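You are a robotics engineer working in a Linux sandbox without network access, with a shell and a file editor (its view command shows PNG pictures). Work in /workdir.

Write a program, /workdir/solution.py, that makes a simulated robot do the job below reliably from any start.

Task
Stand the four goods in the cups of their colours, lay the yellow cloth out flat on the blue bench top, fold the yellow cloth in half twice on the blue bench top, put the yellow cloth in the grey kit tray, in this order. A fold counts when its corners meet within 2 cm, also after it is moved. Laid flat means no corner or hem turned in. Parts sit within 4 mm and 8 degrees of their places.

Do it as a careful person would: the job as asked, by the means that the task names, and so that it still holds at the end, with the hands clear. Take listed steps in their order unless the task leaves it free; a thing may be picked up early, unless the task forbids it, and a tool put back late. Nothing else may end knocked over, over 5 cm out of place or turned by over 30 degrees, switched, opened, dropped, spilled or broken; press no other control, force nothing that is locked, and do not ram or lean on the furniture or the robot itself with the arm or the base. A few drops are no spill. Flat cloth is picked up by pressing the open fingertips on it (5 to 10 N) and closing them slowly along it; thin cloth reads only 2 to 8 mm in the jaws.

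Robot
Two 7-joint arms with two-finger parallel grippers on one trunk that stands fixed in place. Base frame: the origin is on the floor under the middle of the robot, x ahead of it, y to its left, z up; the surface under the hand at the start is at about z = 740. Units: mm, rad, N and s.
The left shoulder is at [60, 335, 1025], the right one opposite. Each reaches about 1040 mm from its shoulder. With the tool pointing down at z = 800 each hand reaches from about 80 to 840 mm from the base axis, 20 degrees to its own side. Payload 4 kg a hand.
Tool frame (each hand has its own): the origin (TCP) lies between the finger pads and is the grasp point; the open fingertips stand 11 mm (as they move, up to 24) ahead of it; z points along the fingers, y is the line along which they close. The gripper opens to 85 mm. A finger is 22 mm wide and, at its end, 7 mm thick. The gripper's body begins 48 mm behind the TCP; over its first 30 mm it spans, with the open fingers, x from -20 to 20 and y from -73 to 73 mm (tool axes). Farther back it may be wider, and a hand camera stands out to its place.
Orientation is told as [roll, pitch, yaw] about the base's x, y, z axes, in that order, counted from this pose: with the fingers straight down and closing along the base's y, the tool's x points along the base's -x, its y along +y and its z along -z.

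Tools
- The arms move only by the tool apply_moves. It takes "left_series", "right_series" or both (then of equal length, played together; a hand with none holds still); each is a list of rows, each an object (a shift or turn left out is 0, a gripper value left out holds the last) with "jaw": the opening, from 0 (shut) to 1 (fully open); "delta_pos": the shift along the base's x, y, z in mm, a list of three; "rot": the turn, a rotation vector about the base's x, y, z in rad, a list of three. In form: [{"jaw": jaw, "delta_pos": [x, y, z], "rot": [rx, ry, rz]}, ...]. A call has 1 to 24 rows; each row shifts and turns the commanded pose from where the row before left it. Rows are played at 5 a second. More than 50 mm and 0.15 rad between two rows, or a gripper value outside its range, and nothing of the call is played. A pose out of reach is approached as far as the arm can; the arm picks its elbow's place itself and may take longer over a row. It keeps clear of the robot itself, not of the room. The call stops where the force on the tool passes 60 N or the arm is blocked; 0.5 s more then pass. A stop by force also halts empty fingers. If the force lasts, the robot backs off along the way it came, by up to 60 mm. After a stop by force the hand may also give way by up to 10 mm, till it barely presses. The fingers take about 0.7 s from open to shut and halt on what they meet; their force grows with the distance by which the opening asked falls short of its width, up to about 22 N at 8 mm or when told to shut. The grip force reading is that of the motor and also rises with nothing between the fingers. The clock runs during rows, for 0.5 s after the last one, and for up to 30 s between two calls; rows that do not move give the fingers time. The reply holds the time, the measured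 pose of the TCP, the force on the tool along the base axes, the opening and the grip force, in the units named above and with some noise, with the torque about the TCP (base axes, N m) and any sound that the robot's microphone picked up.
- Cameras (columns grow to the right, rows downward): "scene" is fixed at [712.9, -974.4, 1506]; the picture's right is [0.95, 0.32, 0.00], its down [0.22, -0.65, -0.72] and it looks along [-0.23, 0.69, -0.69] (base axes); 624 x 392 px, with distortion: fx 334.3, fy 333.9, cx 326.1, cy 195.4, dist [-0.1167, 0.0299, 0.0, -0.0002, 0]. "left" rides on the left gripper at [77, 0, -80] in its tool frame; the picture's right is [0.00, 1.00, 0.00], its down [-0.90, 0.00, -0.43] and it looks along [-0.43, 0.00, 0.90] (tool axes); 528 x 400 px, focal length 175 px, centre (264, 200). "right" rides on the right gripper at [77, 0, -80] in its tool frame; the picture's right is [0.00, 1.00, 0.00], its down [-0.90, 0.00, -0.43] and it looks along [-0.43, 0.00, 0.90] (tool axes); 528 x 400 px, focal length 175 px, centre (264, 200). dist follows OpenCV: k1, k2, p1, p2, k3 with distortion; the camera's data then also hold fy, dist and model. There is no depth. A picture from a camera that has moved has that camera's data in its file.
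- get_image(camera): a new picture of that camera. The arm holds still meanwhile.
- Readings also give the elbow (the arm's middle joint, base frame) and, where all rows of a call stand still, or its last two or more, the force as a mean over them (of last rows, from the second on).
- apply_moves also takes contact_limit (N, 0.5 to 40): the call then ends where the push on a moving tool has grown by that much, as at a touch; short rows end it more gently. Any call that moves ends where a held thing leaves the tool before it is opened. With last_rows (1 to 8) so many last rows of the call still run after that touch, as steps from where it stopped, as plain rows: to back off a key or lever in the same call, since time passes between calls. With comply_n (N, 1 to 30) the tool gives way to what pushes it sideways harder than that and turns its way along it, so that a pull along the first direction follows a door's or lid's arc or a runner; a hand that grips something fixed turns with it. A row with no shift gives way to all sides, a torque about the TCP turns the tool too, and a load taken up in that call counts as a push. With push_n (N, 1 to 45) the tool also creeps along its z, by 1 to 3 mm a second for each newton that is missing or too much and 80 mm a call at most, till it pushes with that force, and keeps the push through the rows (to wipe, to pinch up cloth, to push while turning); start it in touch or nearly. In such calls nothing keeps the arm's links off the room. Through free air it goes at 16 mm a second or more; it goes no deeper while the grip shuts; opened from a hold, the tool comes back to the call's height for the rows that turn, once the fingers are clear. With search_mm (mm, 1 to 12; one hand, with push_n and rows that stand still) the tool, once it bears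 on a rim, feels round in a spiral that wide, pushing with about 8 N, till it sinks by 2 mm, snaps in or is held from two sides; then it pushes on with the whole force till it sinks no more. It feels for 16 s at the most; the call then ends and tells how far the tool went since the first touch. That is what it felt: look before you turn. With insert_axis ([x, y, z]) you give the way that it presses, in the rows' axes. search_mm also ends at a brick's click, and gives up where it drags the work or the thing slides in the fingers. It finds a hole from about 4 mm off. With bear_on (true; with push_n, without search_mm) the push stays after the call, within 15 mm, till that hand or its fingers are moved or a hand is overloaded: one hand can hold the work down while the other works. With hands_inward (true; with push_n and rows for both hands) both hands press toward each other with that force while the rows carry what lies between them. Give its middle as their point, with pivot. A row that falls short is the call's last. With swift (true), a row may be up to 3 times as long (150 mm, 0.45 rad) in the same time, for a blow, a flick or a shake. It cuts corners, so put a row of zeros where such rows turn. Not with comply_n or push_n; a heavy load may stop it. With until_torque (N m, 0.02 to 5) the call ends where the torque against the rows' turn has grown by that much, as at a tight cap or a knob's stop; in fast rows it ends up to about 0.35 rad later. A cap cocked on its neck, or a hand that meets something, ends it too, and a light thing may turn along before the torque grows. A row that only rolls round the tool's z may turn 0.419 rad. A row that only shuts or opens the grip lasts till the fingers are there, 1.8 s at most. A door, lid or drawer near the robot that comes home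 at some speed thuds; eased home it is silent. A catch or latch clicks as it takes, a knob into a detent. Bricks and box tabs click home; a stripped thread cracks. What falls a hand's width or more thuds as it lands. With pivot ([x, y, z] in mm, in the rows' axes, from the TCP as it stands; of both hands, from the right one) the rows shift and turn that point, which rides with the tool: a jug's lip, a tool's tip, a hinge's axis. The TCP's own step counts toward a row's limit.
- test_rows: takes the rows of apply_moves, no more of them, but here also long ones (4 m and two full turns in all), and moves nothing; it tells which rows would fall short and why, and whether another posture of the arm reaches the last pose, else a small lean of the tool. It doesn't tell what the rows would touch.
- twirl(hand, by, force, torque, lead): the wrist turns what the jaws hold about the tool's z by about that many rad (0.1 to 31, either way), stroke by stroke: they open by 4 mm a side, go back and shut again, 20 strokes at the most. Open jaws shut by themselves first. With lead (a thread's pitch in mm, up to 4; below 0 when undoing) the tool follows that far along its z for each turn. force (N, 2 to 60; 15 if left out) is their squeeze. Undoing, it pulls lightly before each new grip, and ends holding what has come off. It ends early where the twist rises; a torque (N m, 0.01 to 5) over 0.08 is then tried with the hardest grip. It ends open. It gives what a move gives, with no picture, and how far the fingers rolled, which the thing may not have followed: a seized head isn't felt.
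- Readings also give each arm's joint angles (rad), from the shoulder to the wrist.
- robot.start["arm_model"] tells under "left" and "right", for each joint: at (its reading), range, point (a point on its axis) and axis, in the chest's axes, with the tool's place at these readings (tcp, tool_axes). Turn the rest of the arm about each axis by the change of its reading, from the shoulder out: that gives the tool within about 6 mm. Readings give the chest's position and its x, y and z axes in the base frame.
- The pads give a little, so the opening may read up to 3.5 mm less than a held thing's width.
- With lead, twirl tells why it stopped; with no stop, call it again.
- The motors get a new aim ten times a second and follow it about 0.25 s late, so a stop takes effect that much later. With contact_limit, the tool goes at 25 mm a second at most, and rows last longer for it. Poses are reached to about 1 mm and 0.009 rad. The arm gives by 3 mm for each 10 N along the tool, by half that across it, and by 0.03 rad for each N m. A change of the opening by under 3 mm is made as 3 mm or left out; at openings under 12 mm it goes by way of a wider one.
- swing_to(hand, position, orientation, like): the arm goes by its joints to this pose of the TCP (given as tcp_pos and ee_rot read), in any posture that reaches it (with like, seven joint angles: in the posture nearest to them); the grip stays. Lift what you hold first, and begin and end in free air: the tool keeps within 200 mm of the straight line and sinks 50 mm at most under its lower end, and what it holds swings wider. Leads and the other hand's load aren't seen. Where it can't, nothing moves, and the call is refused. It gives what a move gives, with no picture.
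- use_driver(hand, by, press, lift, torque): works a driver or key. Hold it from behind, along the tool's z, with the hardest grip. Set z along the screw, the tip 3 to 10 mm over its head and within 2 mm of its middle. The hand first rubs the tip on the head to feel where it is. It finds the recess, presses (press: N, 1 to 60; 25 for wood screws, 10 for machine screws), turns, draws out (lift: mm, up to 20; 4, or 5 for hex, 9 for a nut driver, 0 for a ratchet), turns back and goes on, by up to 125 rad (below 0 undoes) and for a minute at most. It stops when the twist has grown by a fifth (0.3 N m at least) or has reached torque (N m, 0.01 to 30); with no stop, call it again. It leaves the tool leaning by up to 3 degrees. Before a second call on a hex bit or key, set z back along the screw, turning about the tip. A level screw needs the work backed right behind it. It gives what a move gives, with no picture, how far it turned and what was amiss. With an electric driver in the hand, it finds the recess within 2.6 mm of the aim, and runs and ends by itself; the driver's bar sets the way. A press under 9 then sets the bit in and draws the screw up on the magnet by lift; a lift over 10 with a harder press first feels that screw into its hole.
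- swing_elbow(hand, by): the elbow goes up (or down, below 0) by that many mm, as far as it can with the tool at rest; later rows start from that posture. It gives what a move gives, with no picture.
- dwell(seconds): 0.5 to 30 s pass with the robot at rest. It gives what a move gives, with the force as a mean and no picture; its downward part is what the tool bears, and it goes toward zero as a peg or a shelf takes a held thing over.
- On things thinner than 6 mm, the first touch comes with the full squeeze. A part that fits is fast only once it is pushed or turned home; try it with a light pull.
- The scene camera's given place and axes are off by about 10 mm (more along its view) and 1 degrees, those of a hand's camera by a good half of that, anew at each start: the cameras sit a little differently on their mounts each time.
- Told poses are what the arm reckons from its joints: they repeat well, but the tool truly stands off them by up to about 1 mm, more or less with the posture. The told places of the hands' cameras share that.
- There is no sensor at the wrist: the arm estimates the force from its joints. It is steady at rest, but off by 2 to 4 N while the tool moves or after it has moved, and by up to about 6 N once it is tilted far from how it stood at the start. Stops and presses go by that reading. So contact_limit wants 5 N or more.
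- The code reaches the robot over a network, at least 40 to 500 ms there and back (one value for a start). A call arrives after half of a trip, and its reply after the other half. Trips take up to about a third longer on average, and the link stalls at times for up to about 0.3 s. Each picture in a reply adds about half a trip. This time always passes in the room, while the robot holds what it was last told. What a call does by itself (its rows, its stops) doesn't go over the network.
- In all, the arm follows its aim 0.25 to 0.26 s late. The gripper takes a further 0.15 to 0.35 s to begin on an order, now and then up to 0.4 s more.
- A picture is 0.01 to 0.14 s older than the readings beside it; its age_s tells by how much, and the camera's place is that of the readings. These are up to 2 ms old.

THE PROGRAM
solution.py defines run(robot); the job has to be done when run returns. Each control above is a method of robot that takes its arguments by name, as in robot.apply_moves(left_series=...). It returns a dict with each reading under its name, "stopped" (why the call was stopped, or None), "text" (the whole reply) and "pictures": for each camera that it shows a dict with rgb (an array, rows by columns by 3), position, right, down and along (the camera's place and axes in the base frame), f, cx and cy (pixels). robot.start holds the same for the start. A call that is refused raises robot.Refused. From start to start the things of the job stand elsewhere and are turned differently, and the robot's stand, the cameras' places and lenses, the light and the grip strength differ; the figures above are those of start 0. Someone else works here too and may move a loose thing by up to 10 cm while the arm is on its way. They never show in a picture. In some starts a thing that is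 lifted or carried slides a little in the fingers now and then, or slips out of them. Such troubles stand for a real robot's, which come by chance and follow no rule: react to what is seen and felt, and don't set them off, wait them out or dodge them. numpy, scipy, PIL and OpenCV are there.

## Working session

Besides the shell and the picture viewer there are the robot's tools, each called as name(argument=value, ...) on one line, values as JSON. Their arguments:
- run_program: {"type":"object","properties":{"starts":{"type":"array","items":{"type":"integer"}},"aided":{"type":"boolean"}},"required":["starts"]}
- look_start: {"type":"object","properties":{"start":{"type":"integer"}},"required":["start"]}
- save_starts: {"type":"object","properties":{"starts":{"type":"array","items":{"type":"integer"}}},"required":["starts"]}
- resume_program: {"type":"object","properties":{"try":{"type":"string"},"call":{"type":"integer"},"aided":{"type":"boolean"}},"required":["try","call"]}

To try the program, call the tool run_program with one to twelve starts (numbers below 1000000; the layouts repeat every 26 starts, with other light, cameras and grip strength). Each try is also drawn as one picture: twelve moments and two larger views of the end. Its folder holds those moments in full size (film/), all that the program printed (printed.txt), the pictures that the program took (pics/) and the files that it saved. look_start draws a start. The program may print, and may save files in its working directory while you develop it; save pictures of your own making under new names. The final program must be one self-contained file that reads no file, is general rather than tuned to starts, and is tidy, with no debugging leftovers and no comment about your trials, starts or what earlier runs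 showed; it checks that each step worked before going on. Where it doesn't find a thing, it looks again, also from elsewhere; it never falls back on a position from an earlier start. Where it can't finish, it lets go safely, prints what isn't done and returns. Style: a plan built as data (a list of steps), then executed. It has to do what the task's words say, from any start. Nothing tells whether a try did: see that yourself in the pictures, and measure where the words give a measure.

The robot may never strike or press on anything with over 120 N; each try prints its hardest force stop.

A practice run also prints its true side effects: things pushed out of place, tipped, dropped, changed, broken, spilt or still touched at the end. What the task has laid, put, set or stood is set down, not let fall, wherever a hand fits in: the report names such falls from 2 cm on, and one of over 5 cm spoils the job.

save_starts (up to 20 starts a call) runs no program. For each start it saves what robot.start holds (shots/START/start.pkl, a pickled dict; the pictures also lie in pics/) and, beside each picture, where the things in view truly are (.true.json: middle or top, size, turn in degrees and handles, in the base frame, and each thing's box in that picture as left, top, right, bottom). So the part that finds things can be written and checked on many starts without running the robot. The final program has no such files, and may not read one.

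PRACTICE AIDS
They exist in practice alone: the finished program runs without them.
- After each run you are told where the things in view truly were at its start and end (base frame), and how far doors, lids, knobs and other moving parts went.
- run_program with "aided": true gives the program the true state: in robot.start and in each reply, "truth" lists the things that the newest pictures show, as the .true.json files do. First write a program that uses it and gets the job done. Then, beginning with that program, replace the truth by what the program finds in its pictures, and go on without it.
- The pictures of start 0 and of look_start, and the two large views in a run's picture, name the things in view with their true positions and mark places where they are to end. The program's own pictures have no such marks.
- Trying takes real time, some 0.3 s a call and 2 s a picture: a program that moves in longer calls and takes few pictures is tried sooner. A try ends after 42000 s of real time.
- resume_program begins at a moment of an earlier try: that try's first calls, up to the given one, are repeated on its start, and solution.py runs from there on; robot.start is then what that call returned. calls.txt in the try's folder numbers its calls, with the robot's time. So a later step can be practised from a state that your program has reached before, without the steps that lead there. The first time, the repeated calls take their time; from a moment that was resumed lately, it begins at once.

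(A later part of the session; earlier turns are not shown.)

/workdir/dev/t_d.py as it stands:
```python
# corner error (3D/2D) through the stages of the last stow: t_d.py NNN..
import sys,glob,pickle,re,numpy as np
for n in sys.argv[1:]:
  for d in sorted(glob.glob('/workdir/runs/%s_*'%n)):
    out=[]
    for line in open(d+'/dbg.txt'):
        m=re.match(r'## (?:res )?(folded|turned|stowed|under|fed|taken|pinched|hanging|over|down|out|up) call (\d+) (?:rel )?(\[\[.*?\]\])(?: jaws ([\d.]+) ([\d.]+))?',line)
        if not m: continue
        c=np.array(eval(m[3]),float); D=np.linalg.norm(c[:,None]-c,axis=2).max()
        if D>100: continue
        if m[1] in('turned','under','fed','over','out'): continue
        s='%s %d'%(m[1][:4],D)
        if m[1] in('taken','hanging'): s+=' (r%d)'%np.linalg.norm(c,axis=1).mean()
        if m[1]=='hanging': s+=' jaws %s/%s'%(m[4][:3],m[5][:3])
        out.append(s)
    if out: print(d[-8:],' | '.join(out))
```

```bash
cd /workdir && ls -la solution.py && wc -l solution.py src/*.py && cat exp/v.py && cat dev/build.sh
```

```text
-rw-r--r-- 1 agent agent 149969 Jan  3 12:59 solution.py
  2943 solution.py
    74 src/10_head.py
   228 src/20_arms.py
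   124 src/30_views.py
   186 src/40_scene.py
   168 src/45_goods_seen.py
   204 src/50_job.py
   107 src/60_goods.py
   167 src/62_goods_plan.py
   231 src/64_goods_move.py
   178 src/70_cloth_seen.py
   296 src/72_cloth_hands.py
   204 src/73_smooth.py
   195 src/74_spread.py
   415 src/76_fold.py
    50 src/90_plan.py
  5770 total
_LIMIT = 1200
def again(job):
    debug_tell(job, 'final'); raise Spoilt('again')
PLAN.append(Step('again', again, leave_cloth, len(PLAN) - 2, 9))
#!/bin/bash
# usage: build.sh [extra files inserted before the hook]
cd /workdir; (for f in src/*.py "$@" dev/hook.py; do cat $f; echo; echo; done) > solution.py; python3 -m py_compile solution.py
```

run_program(starts=[178,182,183,184,185,186,187,188,189,190,191,192], aided=true)

```text
start 178: the program ran to its end; ended at 1201 s after 573 calls; force stops 0; side effects: none; picture: runs/108_start178/film.png
truly, at the start (base frame, mm): teal spray bottle middle [812.0, -75.0, 794.0], turned -102.0 degrees; orange keyboard brush middle [613.0, 81.0, 779.0], turned 65.0 degrees; red air blower middle [604.0, -71.0, 796.0], turned 44.0 degrees; purple swab tube middle [517.0, 5.0, 786.0], turned -179.0 degrees; yellow cloth middle [572.0, 257.0, 760.0], its own corners [[529.0, 252.0, 741.0], [616.0, 208.0, 741.0], [641.0, 169.0, 781.0], [604.0, 389.0, 743.0]], 26% lying open; blue bench top top [655.0, 45.0, 740.0], turned -90.0 degrees; grey kit tray top [529.0, -245.0, 744.0], turned -90.0 degrees; grey kit tray middle [565.0, -245.0, 755.0], turned -90.0 degrees
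truly, at the end (base frame, mm): teal spray bottle middle [672.0, -166.0, 798.0], turned -83.0 degrees; orange keyboard brush middle [672.0, -216.0, 783.0], turned 39.0 degrees; red air blower middle [672.0, -269.0, 800.0], turned -102.0 degrees; purple swab tube middle [672.0, -326.0, 790.0], turned 133.0 degrees; yellow cloth middle [562.0, 76.0, 742.0], its own corners [[399.0, -78.0, 743.0], [416.0, 234.0, 748.0], [722.0, 222.0, 746.0], [716.0, -84.0, 741.0]], 98% lying open; blue bench top top [655.0, 45.0, 740.0], turned -90.0 degrees; grey kit tray top [529.0, -245.0, 744.0], turned -90.0 degrees; grey kit tray middle [565.0, -245.0, 755.0], turned -90.0 degrees; red scrap tray middle [635.0, -720.0, 754.0], turned -90.0 degrees
CRASH

start 182: the program ran to its end; ended at 1202 s after 570 calls; force stops 0; side effects: none; picture: runs/108_start182/film.png
truly, at the start (base frame, mm): teal spray bottle middle [541.0, -56.0, 794.0], turned -56.0 degrees; orange keyboard brush middle [745.0, -133.0, 779.0], turned 116.0 degrees; red air blower middle [387.0, -106.0, 796.0], turned -158.0 degrees; purple swab tube middle [469.0, -104.0, 786.0], turned 141.0 degrees; yellow cloth middle [554.0, 109.0, 761.0], its own corners [[528.0, 75.0, 741.0], [626.0, 55.0, 741.0], [534.0, 49.0, 741.0], [510.0, 249.0, 741.0]], 24% lying open; blue bench top top [555.0, -55.0, 740.0], turned -90.0 degrees; grey kit tray top [429.0, -345.0, 744.0], turned -90.0 degrees; grey kit tray middle [465.0, -345.0, 755.0], turned -90.0 degrees
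truly, at the end (base frame, mm): teal spray bottle middle [571.0, -267.0, 798.0], turned -79.0 degrees; orange keyboard brush middle [572.0, -316.0, 783.0], turned 148.0 degrees; red air blower middle [572.0, -370.0, 800.0], turned 1.0 degrees; purple swab tube middle [572.0, -427.0, 790.0], turned 148.0 degrees; yellow cloth middle [617.0, -34.0, 748.0], its own corners [[431.0, 29.0, 741.0], [722.0, 122.0, 741.0], [606.0, -121.0, 763.0], [596.0, -183.0, 744.0]], 58% lying open; blue bench top top [555.0, -55.0, 740.0], turned -90.0 degrees; grey kit tray top [429.0, -345.0, 744.0], turned -90.0 degrees; grey kit tray middle [465.0, -345.0, 755.0], turned -90.0 degrees
CRASH

start 183: the program ran to its end; ended at 1200 s after 597 calls; force stops 0; side effects: ck cloth is still touched; picture: runs/108_start183/film.png
truly, at the start (base frame, mm): teal spray bottle middle [861.0, -117.0, 794.0], turned 150.0 degrees; orange keyboard brush middle [639.0, -76.0, 779.0], turned 112.0 degrees; red air blower middle [539.0, -30.0, 796.0], turned -55.0 degrees; purple swab tube middle [643.0, -129.0, 786.0], turned 140.0 degrees; yellow cloth middle [659.0, 121.0, 765.0], its own corners [[613.0, 96.0, 741.0], [697.0, 53.0, 741.0], [611.0, 76.0, 775.0], [702.0, 255.0, 743.0]], 23% lying open; blue bench top top [705.0, -5.0, 740.0], turned -90.0 degrees; grey kit tray top [579.0, -295.0, 744.0], turned -90.0 degrees; grey kit tray middle [615.0, -295.0, 755.0], turned -90.0 degrees
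truly, at the end (base frame, mm): teal spray bottle middle [721.0, -217.0, 798.0], turned 25.0 degrees; orange keyboard brush middle [722.0, -267.0, 783.0], turned 106.0 degrees; red air blower middle [721.0, -319.0, 800.0], turned -75.0 degrees; purple swab tube middle [723.0, -376.0, 790.0], turned 116.0 degrees; yellow cloth middle [613.0, 18.0, 743.0], its own corners [[773.0, 159.0, 756.0], [749.0, -120.0, 756.0], [454.0, -129.0, 741.0], [510.0, 152.0, 741.0]], 91% lying open; blue bench top top [705.0, -5.0, 740.0], turned -90.0 degrees; grey kit tray top [579.0, -295.0, 744.0], turned -90.0 degrees; grey kit tray middle [615.0, -295.0, 755.0], turned -90.0 degrees
CRASH

start 184: the program ran to its end; ended at 1202 s after 565 calls; force stops 0; side effects: ck cloth is still touched; picture: runs/108_start184/film.png
truly, at the start (base frame, mm): teal spray bottle middle [706.0, -3.0, 794.0], turned -160.0 degrees; orange keyboard brush middle [465.0, -101.0, 779.0], turned 68.0 degrees; red air blower middle [715.0, -242.0, 796.0], turned 25.0 degrees; purple swab tube middle [556.0, -35.0, 786.0], turned 19.0 degrees; yellow cloth middle [611.0, 158.0, 766.0], its own corners [[584.0, 125.0, 741.0], [682.0, 102.0, 741.0], [579.0, 91.0, 774.0], [604.0, 272.0, 742.0]], 19% lying open; blue bench top top [605.0, -5.0, 740.0], turned -90.0 degrees; grey kit tray top [479.0, -295.0, 744.0], turned -90.0 degrees; grey kit tray middle [515.0, -295.0, 755.0], turned -90.0 degrees
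truly, at the end (base frame, mm): teal spray bottle middle [621.0, -215.0, 798.0], turned 25.0 degrees; orange keyboard brush middle [622.0, -267.0, 783.0], turned 45.0 degrees; red air blower middle [622.0, -320.0, 800.0], turned -136.0 degrees; purple swab tube middle [622.0, -377.0, 790.0], turned -14.0 degrees; yellow cloth middle [488.0, 47.0, 744.0], its own corners [[344.0, -101.0, 741.0], [650.0, -81.0, 741.0], [614.0, 72.0, 743.0], [347.0, 196.0, 768.0]], 80% lying open; blue bench top top [605.0, -5.0, 740.0], turned -90.0 degrees; grey kit tray top [479.0, -295.0, 744.0], turned -90.0 degrees; grey kit tray middle [515.0, -295.0, 755.0], turned -90.0 degrees
CRASH

start 185: the program ran to its end; ended at 1200 s after 588 calls; force stops 0; side effects: none; picture: runs/108_start185/film.png
truly, at the start (base frame, mm): teal spray bottle middle [714.0, -79.0, 794.0], turned 163.0 degrees; orange keyboard brush middle [592.0, -41.0, 779.0], turned 65.0 degrees; red air blower middle [823.0, -162.0, 796.0], turned 114.0 degrees; purple swab tube middle [428.0, -155.0, 786.0], turned -10.0 degrees; yellow cloth middle [603.0, 101.0, 760.0], its own corners [[558.0, 76.0, 741.0], [634.0, 20.0, 741.0], [564.0, 50.0, 765.0], [645.0, 255.0, 742.0]], 24% lying open; blue bench top top [655.0, -55.0, 740.0], turned -90.0 degrees; grey kit tray top [529.0, -345.0, 744.0], turned -90.0 degrees; grey kit tray middle [565.0, -345.0, 755.0], turned -90.0 degrees
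truly, at the end (base frame, mm): teal spray bottle middle [671.0, -267.0, 798.0], turned -13.0 degrees; orange keyboard brush middle [672.0, -316.0, 783.0], turned 37.0 degrees; red air blower middle [672.0, -370.0, 800.0], turned -51.0 degrees; purple swab tube middle [672.0, -426.0, 790.0], turned -45.0 degrees; yellow cloth middle [541.0, -352.0, 749.0], its own corners [[615.0, -423.0, 755.0], [619.0, -425.0, 751.0], [621.0, -426.0, 749.0], [611.0, -410.0, 756.0]], 26% lying open; blue bench top top [655.0, -55.0, 740.0], turned -90.0 degrees; grey kit tray top [529.0, -345.0, 744.0], turned -90.0 degrees; grey kit tray middle [565.0, -345.0, 755.0], turned -90.0 degrees
CRASH

start 186: the program ran to its end; ended at 1200 s after 612 calls; force stops 0; side effects: none; picture: runs/108_start186/film.png
truly, at the start (base frame, mm): teal spray bottle middle [599.0, -152.0, 794.0], turned 38.0 degrees; orange keyboard brush middle [658.0, -190.0, 779.0], turned -27.0 degrees; red air blower middle [806.0, -264.0, 796.0], turned 120.0 degrees; purple swab tube middle [409.0, -172.0, 786.0], turned -106.0 degrees; yellow cloth middle [564.0, 165.0, 763.0], its own corners [[519.0, 130.0, 741.0], [600.0, 76.0, 741.0], [526.0, 100.0, 776.0], [579.0, 299.0, 742.0]], 22% lying open; blue bench top top [655.0, -55.0, 740.0], turned -90.0 degrees; grey kit tray top [529.0, -345.0, 744.0], turned -90.0 degrees; grey kit tray middle [565.0, -345.0, 755.0], turned -90.0 degrees
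truly, at the end (base frame, mm): teal spray bottle middle [671.0, -266.0, 798.0], turned 26.0 degrees; orange keyboard brush middle [671.0, -317.0, 783.0], turned -37.0 degrees; red air blower middle [671.0, -370.0, 800.0], turned -15.0 degrees; purple swab tube middle [672.0, -426.0, 790.0], turned -139.0 degrees; yellow cloth middle [490.0, 104.0, 751.0], its own corners [[514.0, -68.0, 741.0], [392.0, 54.0, 766.0], [524.0, 238.0, 758.0], [451.0, 22.0, 746.0]], 42% lying open; blue bench top top [655.0, -55.0, 740.0], turned -90.0 degrees; grey kit tray top [529.0, -345.0, 744.0], turned -90.0 degrees; grey kit tray middle [565.0, -345.0, 755.0], turned -90.0 degrees
CRASH

start 187: the program ran to its end; ended at 1201 s after 552 calls; force stops 0; side effects: none; picture: runs/108_start187/film.png
truly, at the start (base frame, mm): teal spray bottle middle [696.0, -45.0, 794.0], turned -1.0 degrees; orange keyboard brush middle [619.0, -188.0, 779.0], turned 175.0 degrees; red air blower middle [736.0, -174.0, 796.0], turned -34.0 degrees; purple swab tube middle [586.0, -87.0, 786.0], turned 108.0 degrees; yellow cloth middle [653.0, 75.0, 765.0], its own corners [[601.0, 59.0, 741.0], [674.0, 0.0, 741.0], [605.0, -6.0, 758.0], [733.0, 206.0, 743.0]], 20% lying open; blue bench top top [705.0, -55.0, 740.0], turned -90.0 degrees; grey kit tray top [579.0, -345.0, 744.0], turned -90.0 degrees; grey kit tray middle [615.0, -345.0, 755.0], turned -90.0 degrees
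truly, at the end (base frame, mm): teal spray bottle middle [721.0, -265.0, 798.0], turned 26.0 degrees; orange keyboard brush middle [722.0, -317.0, 783.0], turned 162.0 degrees; red air blower middle [721.0, -369.0, 800.0], turned -27.0 degrees; purple swab tube middle [721.0, -427.0, 790.0], turned 75.0 degrees; yellow cloth middle [488.0, 42.0, 745.0], its own corners [[392.0, -2.0, 733.0], [397.0, 5.0, 737.0], [402.0, -2.0, 737.0], [393.0, -3.0, 745.0]], 26% lying open; blue bench top top [705.0, -55.0, 740.0], turned -90.0 degrees; grey kit tray top [579.0, -345.0, 744.0], turned -90.0 degrees; grey kit tray middle [615.0, -345.0, 755.0], turned -90.0 degrees
CRASH

start 188: the program ran to its end; ended at 1201 s after 599 calls; force stops 0; side effects: none; picture: runs/108_start188/film.png
truly, at the start (base frame, mm): teal spray bottle middle [492.0, -139.0, 794.0], turned -84.0 degrees; orange keyboard brush middle [713.0, -96.0, 779.0], turned 71.0 degrees; red air blower middle [514.0, -10.0, 796.0], turned 30.0 degrees; purple swab tube middle [562.0, -79.0, 786.0], turned -69.0 degrees; yellow cloth middle [478.0, 134.0, 766.0], its own corners [[439.0, 101.0, 741.0], [524.0, 48.0, 743.0], [441.0, 47.0, 766.0], [475.0, 258.0, 741.0]], 19% lying open; blue bench top top [555.0, -5.0, 740.0], turned -90.0 degrees; grey kit tray top [429.0, -295.0, 744.0], turned -90.0 degrees; grey kit tray middle [465.0, -295.0, 755.0], turned -90.0 degrees
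truly, at the end (base frame, mm): teal spray bottle middle [571.0, -216.0, 798.0], turned -95.0 degrees; orange keyboard brush middle [571.0, -267.0, 783.0], turned 59.0 degrees; red air blower middle [571.0, -319.0, 800.0], turned -5.0 degrees; purple swab tube middle [572.0, -376.0, 790.0], turned -135.0 degrees; yellow cloth middle [339.0, 213.0, 744.0], its own corners [[242.0, 172.0, 748.0], [244.0, 171.0, 750.0], [246.0, 169.0, 739.0], [245.0, 171.0, 746.0]], 26% lying open; blue bench top top [555.0, -5.0, 740.0], turned -90.0 degrees; grey kit tray top [429.0, -295.0, 744.0], turned -90.0 degrees; grey kit tray middle [465.0, -295.0, 755.0], turned -90.0 degrees; red scrap tray middle [535.0, -770.0, 754.0], turned -90.0 degrees
CRASH

start 189: the program ran to its end; ended at 1203 s after 646 calls; force stops 0; side effects: ck cloth is still touched; picture: runs/108_start189/film.png
truly, at the start (base frame, mm): teal spray bottle middle [861.0, -47.0, 794.0], turned 50.0 degrees; orange keyboard brush middle [562.0, 117.0, 779.0], turned 131.0 degrees; red air blower middle [713.0, 16.0, 796.0], turned 170.0 degrees; purple swab tube middle [619.0, 79.0, 786.0], turned -39.0 degrees; yellow cloth middle [659.0, 336.0, 764.0], its own corners [[606.0, 317.0, 741.0], [676.0, 259.0, 741.0], [599.0, 291.0, 755.0], [711.0, 452.0, 741.0]], 19% lying open; blue bench top top [705.0, 95.0, 740.0], turned -90.0 degrees; grey kit tray top [579.0, -195.0, 744.0], turned -90.0 degrees; grey kit tray middle [615.0, -195.0, 755.0], turned -90.0 degrees
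truly, at the end (base frame, mm): teal spray bottle middle [722.0, -117.0, 798.0], turned 107.0 degrees; orange keyboard brush middle [721.0, -166.0, 783.0], turned 103.0 degrees; red air blower middle [721.0, -219.0, 800.0], turned -174.0 degrees; purple swab tube middle [721.0, -276.0, 790.0], turned -145.0 degrees; yellow cloth middle [548.0, -90.0, 1065.0], its own corners [[554.0, -59.0, 938.0], [538.0, -127.0, 979.0], [544.0, -96.0, 1016.0], [592.0, -42.0, 947.0]], 15% lying open; blue bench top top [705.0, 95.0, 740.0], turned -90.0 degrees; grey kit tray top [579.0, -195.0, 744.0], turned -90.0 degrees; grey kit tray middle [615.0, -195.0, 755.0], turned -90.0 degrees; red scrap tray middle [685.0, -670.0, 754.0], turned -90.0 degrees
CRASH

start 190: the program ran to its end; ended at 1202 s after 491 calls; force stops 0; side effects: none; picture: runs/108_start190/film.png
truly, at the start (base frame, mm): teal spray bottle middle [716.0, -56.0, 794.0], turned 64.0 degrees; orange keyboard brush middle [436.0, -91.0, 779.0], turned 45.0 degrees; red air blower middle [586.0, -94.0, 796.0], turned 13.0 degrees; purple swab tube middle [507.0, -74.0, 786.0], turned -93.0 degrees; yellow cloth middle [658.0, 194.0, 761.0], its own corners [[617.0, 187.0, 741.0], [703.0, 122.0, 741.0], [679.0, 87.0, 785.0], [694.0, 327.0, 742.0]], 22% lying open; blue bench top top [655.0, -5.0, 740.0], turned -90.0 degrees; grey kit tray top [529.0, -295.0, 744.0], turned -90.0 degrees; grey kit tray middle [565.0, -295.0, 755.0], turned -90.0 degrees
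truly, at the end (base frame, mm): teal spray bottle middle [672.0, -216.0, 798.0], turned -108.0 degrees; orange keyboard brush middle [672.0, -267.0, 783.0], turned -4.0 degrees; red air blower middle [672.0, -321.0, 800.0], turned 1.0 degrees; purple swab tube middle [672.0, -377.0, 790.0], turned -128.0 degrees; yellow cloth middle [464.0, 36.0, 745.0], its own corners [[624.0, 96.0, 741.0], [461.0, -156.0, 749.0], [500.0, -54.0, 745.0], [356.0, 212.0, 745.0]], 56% lying open; blue bench top top [655.0, -5.0, 740.0], turned -90.0 degrees; grey kit tray top [529.0, -295.0, 744.0], turned -90.0 degrees; grey kit tray middle [565.0, -295.0, 755.0], turned -90.0 degrees; red scrap tray middle [635.0, -770.0, 754.0], turned -90.0 degrees
CRASH

start 191: the program ran to its end; ended at 1201 s after 542 calls; force stops 0; side effects: none; picture: runs/108_start191/film.png
truly, at the start (base frame, mm): teal spray bottle middle [551.0, -169.0, 794.0], turned -104.0 degrees; orange keyboard brush middle [537.0, -71.0, 779.0], turned 157.0 degrees; red air blower middle [753.0, -196.0, 796.0], turned 167.0 degrees; purple swab tube middle [441.0, -121.0, 786.0], turned 91.0 degrees; yellow cloth middle [497.0, 89.0, 765.0], its own corners [[461.0, 82.0, 741.0], [534.0, 7.0, 741.0], [455.0, 29.0, 787.0], [540.0, 208.0, 750.0]], 19% lying open; blue bench top top [555.0, -55.0, 740.0], turned -90.0 degrees; grey kit tray top [429.0, -345.0, 744.0], turned -90.0 degrees; grey kit tray middle [465.0, -345.0, 755.0], turned -90.0 degrees
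truly, at the end (base frame, mm): teal spray bottle middle [571.0, -267.0, 798.0], turned -116.0 degrees; orange keyboard brush middle [571.0, -317.0, 783.0], turned 130.0 degrees; red air blower middle [572.0, -370.0, 800.0], turned 37.0 degrees; purple swab tube middle [571.0, -427.0, 790.0], turned 51.0 degrees; yellow cloth middle [590.0, 51.0, 742.0], its own corners [[745.0, -101.0, 741.0], [739.0, 203.0, 753.0], [426.0, 201.0, 746.0], [445.0, -101.0, 741.0]], 96% lying open; blue bench top top [555.0, -55.0, 740.0], turned -90.0 degrees; grey kit tray top [429.0, -345.0, 744.0], turned -90.0 degrees; grey kit tray middle [465.0, -345.0, 755.0], turned -90.0 degrees; red scrap tray middle [535.0, -820.0, 754.0], turned -90.0 degrees
CRASH

start 192: the program ran to its end; ended at 1202 s after 571 calls; force stops 0; side effects: ck cloth is still touched; picture: runs/108_start192/film.png
truly, at the start (base frame, mm): teal spray bottle middle [559.0, -45.0, 794.0], turned -119.0 degrees; orange keyboard brush middle [581.0, -260.0, 779.0], turned -64.0 degrees; red air blower middle [701.0, -128.0, 796.0], turned -79.0 degrees; purple swab tube middle [526.0, -177.0, 786.0], turned 121.0 degrees; yellow cloth middle [436.0, 216.0, 761.0], its own corners [[386.0, 187.0, 741.0], [467.0, 135.0, 741.0], [378.0, 168.0, 741.0], [481.0, 339.0, 741.0]], 22% lying open; blue bench top top [505.0, -5.0, 740.0], turned -90.0 degrees; grey kit tray top [362.0, -72.0, 744.0], turned -174.0 degrees; grey kit tray middle [366.0, -108.0, 755.0], turned -174.0 degrees
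truly, at the end (base frame, mm): teal spray bottle middle [456.0, -222.0, 798.0], turned -85.0 degrees; orange keyboard brush middle [405.0, -227.0, 783.0], turned -52.0 degrees; red air blower middle [351.0, -234.0, 800.0], turned -170.0 degrees; purple swab tube middle [296.0, -241.0, 790.0], turned 146.0 degrees; yellow cloth middle [372.0, 243.0, 743.0], its own corners [[199.0, 240.0, 743.0], [485.0, 117.0, 754.0], [492.0, 120.0, 742.0], [204.0, 239.0, 742.0]], 50% lying open; blue bench top top [505.0, -5.0, 740.0], turned -90.0 degrees; grey kit tray top [359.0, -90.0, 744.0], turned -173.0 degrees; grey kit tray middle [364.0, -126.0, 755.0], turned -173.0 degrees
CRASH
```

```bash
cd /workdir && for d in runs/108_*; do echo -n "$(basename $d): "; grep -E "^## (folded|stowed|final|Could|Done: lay|goods failed|apart)" $d/dbg.txt | sed -E 's/\[\[.*\]\] \[.*\] open/open/; s/## //; s/ call [0-9]+//' | cut -c1-90 | tr '\n' '|'; echo; echo; done
```

```text
108_start178: Done: lay the cloth out flat.|folded open 0.51 top 753.00 err 321/321|folded open 0.25 top 761.00 err 15/14|stowed open 0.26 top 773.00 err 13/11|final open 0.26 top 773.00 err 13/11|Could not again: again.|

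108_start182: Done: lay the cloth out flat.|folded open 0.50 top 753.00 err 318/318|folded open 0.27 top 771.00 err 15/14|stowed open 0.27 top 770.00 err 23/23|Could not put the cloth in the tray: the corners do not meet.|Done: lay the cloth out flat.|folded open 0.50 top 752.00 err 317/317|folded open 0.26 top 760.00 err 10/10|stowed open 0.27 top 763.00 err 13/12|final open 0.27 top 763.00 err 13/12|Could not again: again.|

108_start183: Done: lay the cloth out flat.|folded open 0.51 top 751.00 err 317/317|folded open 0.27 top 765.00 err 24/17|stowed open 0.28 top 768.00 err 26/25|Could not put the cloth in the tray: the folds are uneven.|

108_start184: Done: lay the cloth out flat.|folded open 0.51 top 751.00 err 316/316|folded open 0.26 top 760.00 err 19/17|stowed open 0.28 top 765.00 err 35/34|Could not put the cloth in the tray: the folds are uneven.|Done: lay the cloth out flat.|folded open 0.48 top 765.00 err 317/317|folded open 0.26 top 768.00 err 23/22|Could not see that the corners meet: the corners do not meet.|

108_start185: Done: lay the cloth out flat.|folded open 0.50 top 750.00 err 317/317|folded open 0.26 top 759.00 err 12/11|stowed open 0.26 top 765.00 err 16/9|final open 0.26 top 765.00 err 16/9|Could not again: again.|Done: lay the cloth out flat.|folded open 0.50 top 764.00 err 324/324|folded open 0.26 top 761.00 err 18/17|

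108_start186: Done: lay the cloth out flat.|folded open 0.51 top 752.00 err 319/319|folded open 0.26 top 762.00 err 11/11|stowed open 0.26 top 759.00 err 17/12|final open 0.26 top 759.00 err 17/12|Could not again: again.|Done: lay the cloth out flat.|folded open 0.50 top 755.00 err 319/319|folded open 0.26 top 761.00 err 13/11|stowed open 0.26 top 765.00 err 18/18|final open 0.26 top 765.00 err 18/18|Could not again: again.|

108_start187: Done: lay the cloth out flat.|folded open 0.50 top 751.00 err 321/321|folded open 0.26 top 757.00 err 12/11|stowed open 0.27 top 760.00 err 21/19|Could not put the cloth in the tray: the corners do not meet.|Done: lay the cloth out flat.|folded open 0.50 top 753.00 err 319/319|folded open 0.26 top 768.00 err 12/11|

108_start188: Done: lay the cloth out flat.|folded open 0.51 top 752.00 err 316/316|folded open 0.26 top 758.00 err 12/9|stowed open 0.27 top 760.00 err 16/15|final open 0.27 top 760.00 err 16/15|Could not again: again.|Done: lay the cloth out flat.|folded open 0.51 top 752.00 err 316/316|folded open 0.26 top 759.00 err 11/4|

108_start189: Done: lay the cloth out flat.|folded open 0.51 top 753.00 err 318/318|folded open 0.26 top 758.00 err 12/12|stowed open 0.27 top 764.00 err 16/15|final open 0.27 top 764.00 err 16/15|Could not again: again.|Done: lay the cloth out flat.|folded open 0.50 top 755.00 err 316/316|folded open 0.25 top 764.00 err 21/21|stowed open 0.28 top 761.00 err 22/20|Could not put the cloth in the tray: the cloth is not all in the tray.|

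108_start190: Done: lay the cloth out flat.|folded open 0.50 top 751.00 err 317/317|folded open 0.26 top 757.00 err 19/10|stowed open 0.26 top 766.00 err 17/13|final open 0.26 top 766.00 err 17/13|Could not again: again.|

108_start191: Done: lay the cloth out flat.|folded open 0.49 top 761.00 err 316/315|folded open 0.25 top 760.00 err 24/15|Could not see that the corners meet: the corners do not meet.|

108_start192: Done: lay the cloth out flat.|folded open 0.51 top 756.00 err 317/317|folded open 0.26 top 762.00 err 16/14|stowed open 0.26 top 769.00 err 14/11|final open 0.26 top 769.00 err 14/11|Could not again: again.|Done: lay the cloth out flat.|folded open 0.51 top 753.00 err 319/319|
```

```bash
cd /workdir && python3 dev/t_d.py 108 2>&1 | tail -30
```

```text
start178 down 25 | up 15 | fold 15 | take 18 (r22) | pinc 18 | hang 18 (r22) jaws 3.8/3.1 | down 18 | up 12 | stow 12
start182 down 28 | up 14 | fold 14 | take 19 (r28) | pinc 19 | hang 18 (r27) jaws 4.1/4.4 | down 16 | up 23 | stow 23 | down 25 | up 9 | fold 9 | take 15 (r27) | pinc 12 | hang 11 (r26) jaws 4.1/4.1 | down 11 | up 12 | stow 12
start183 down 27 | up 24 | fold 24 | take 23 (r22) | pinc 21 | hang 22 (r22) jaws 4.9/1.9 | down 22 | up 26 | stow 26
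start184 down 25 | up 19 | fold 19 | take 28 (r25) | pinc 29 | hang 26 (r25) jaws 4.0/4.5 | down 25 | up 34 | stow 34 | down 41 | up 23 | fold 23
start185 down 22 | up 11 | fold 11 | take 15 (r24) | pinc 14 | hang 16 (r23) jaws 4.0/4.0 | down 16 | up 16 | stow 16 | down 30 | up 17 | fold 17 | take 28 (r23) | pinc 27 | hang 16 (r20) jaws 4.3/4.9 | down 17 | up 20
start186 down 26 | up 11 | fold 11 | take 12 (r25) | pinc 12 | hang 11 (r26) jaws 4.0/4.0 | down 10 | up 17 | stow 17 | down 22 | up 13 | fold 13 | take 15 (r24) | pinc 15 | hang 15 (r26) jaws 4.0/2.7 | down 15 | up 18 | stow 18
start187 down 27 | up 11 | fold 11 | take 12 (r24) | pinc 12 | hang 13 (r24) jaws 4.0/4.0 | down 11 | up 20 | stow 20 | down 27 | up 12 | fold 12
start188 down 26 | up 12 | fold 12 | take 10 (r23) | pinc 10 | hang 10 (r23) jaws 3.9/3.6 | down 11 | up 16 | stow 16 | down 31 | up 11 | fold 11
start189 down 30 | up 11 | fold 11 | take 12 (r27) | pinc 12 | hang 9 (r26) jaws 3.9/4.5 | down 8 | up 16 | stow 16 | down 27 | up 20 | fold 20 | take 26 (r24) | pinc 26 | hang 27 (r24) jaws 4.8/3.3 | down 28 | up 21 | stow 21
start190 down 26 | up 18 | fold 18 | take 27 (r21) | pinc 26 | hang 17 (r19) jaws 4.2/4.2 | down 16 | up 16 | stow 16
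start191 down 28 | up 24 | fold 24
start192 down 27 | up 15 | fold 15 | take 15 (r20) | pinc 14 | hang 15 (r19) jaws 5.1/4.3 | down 15 | up 14 | stow 14
```

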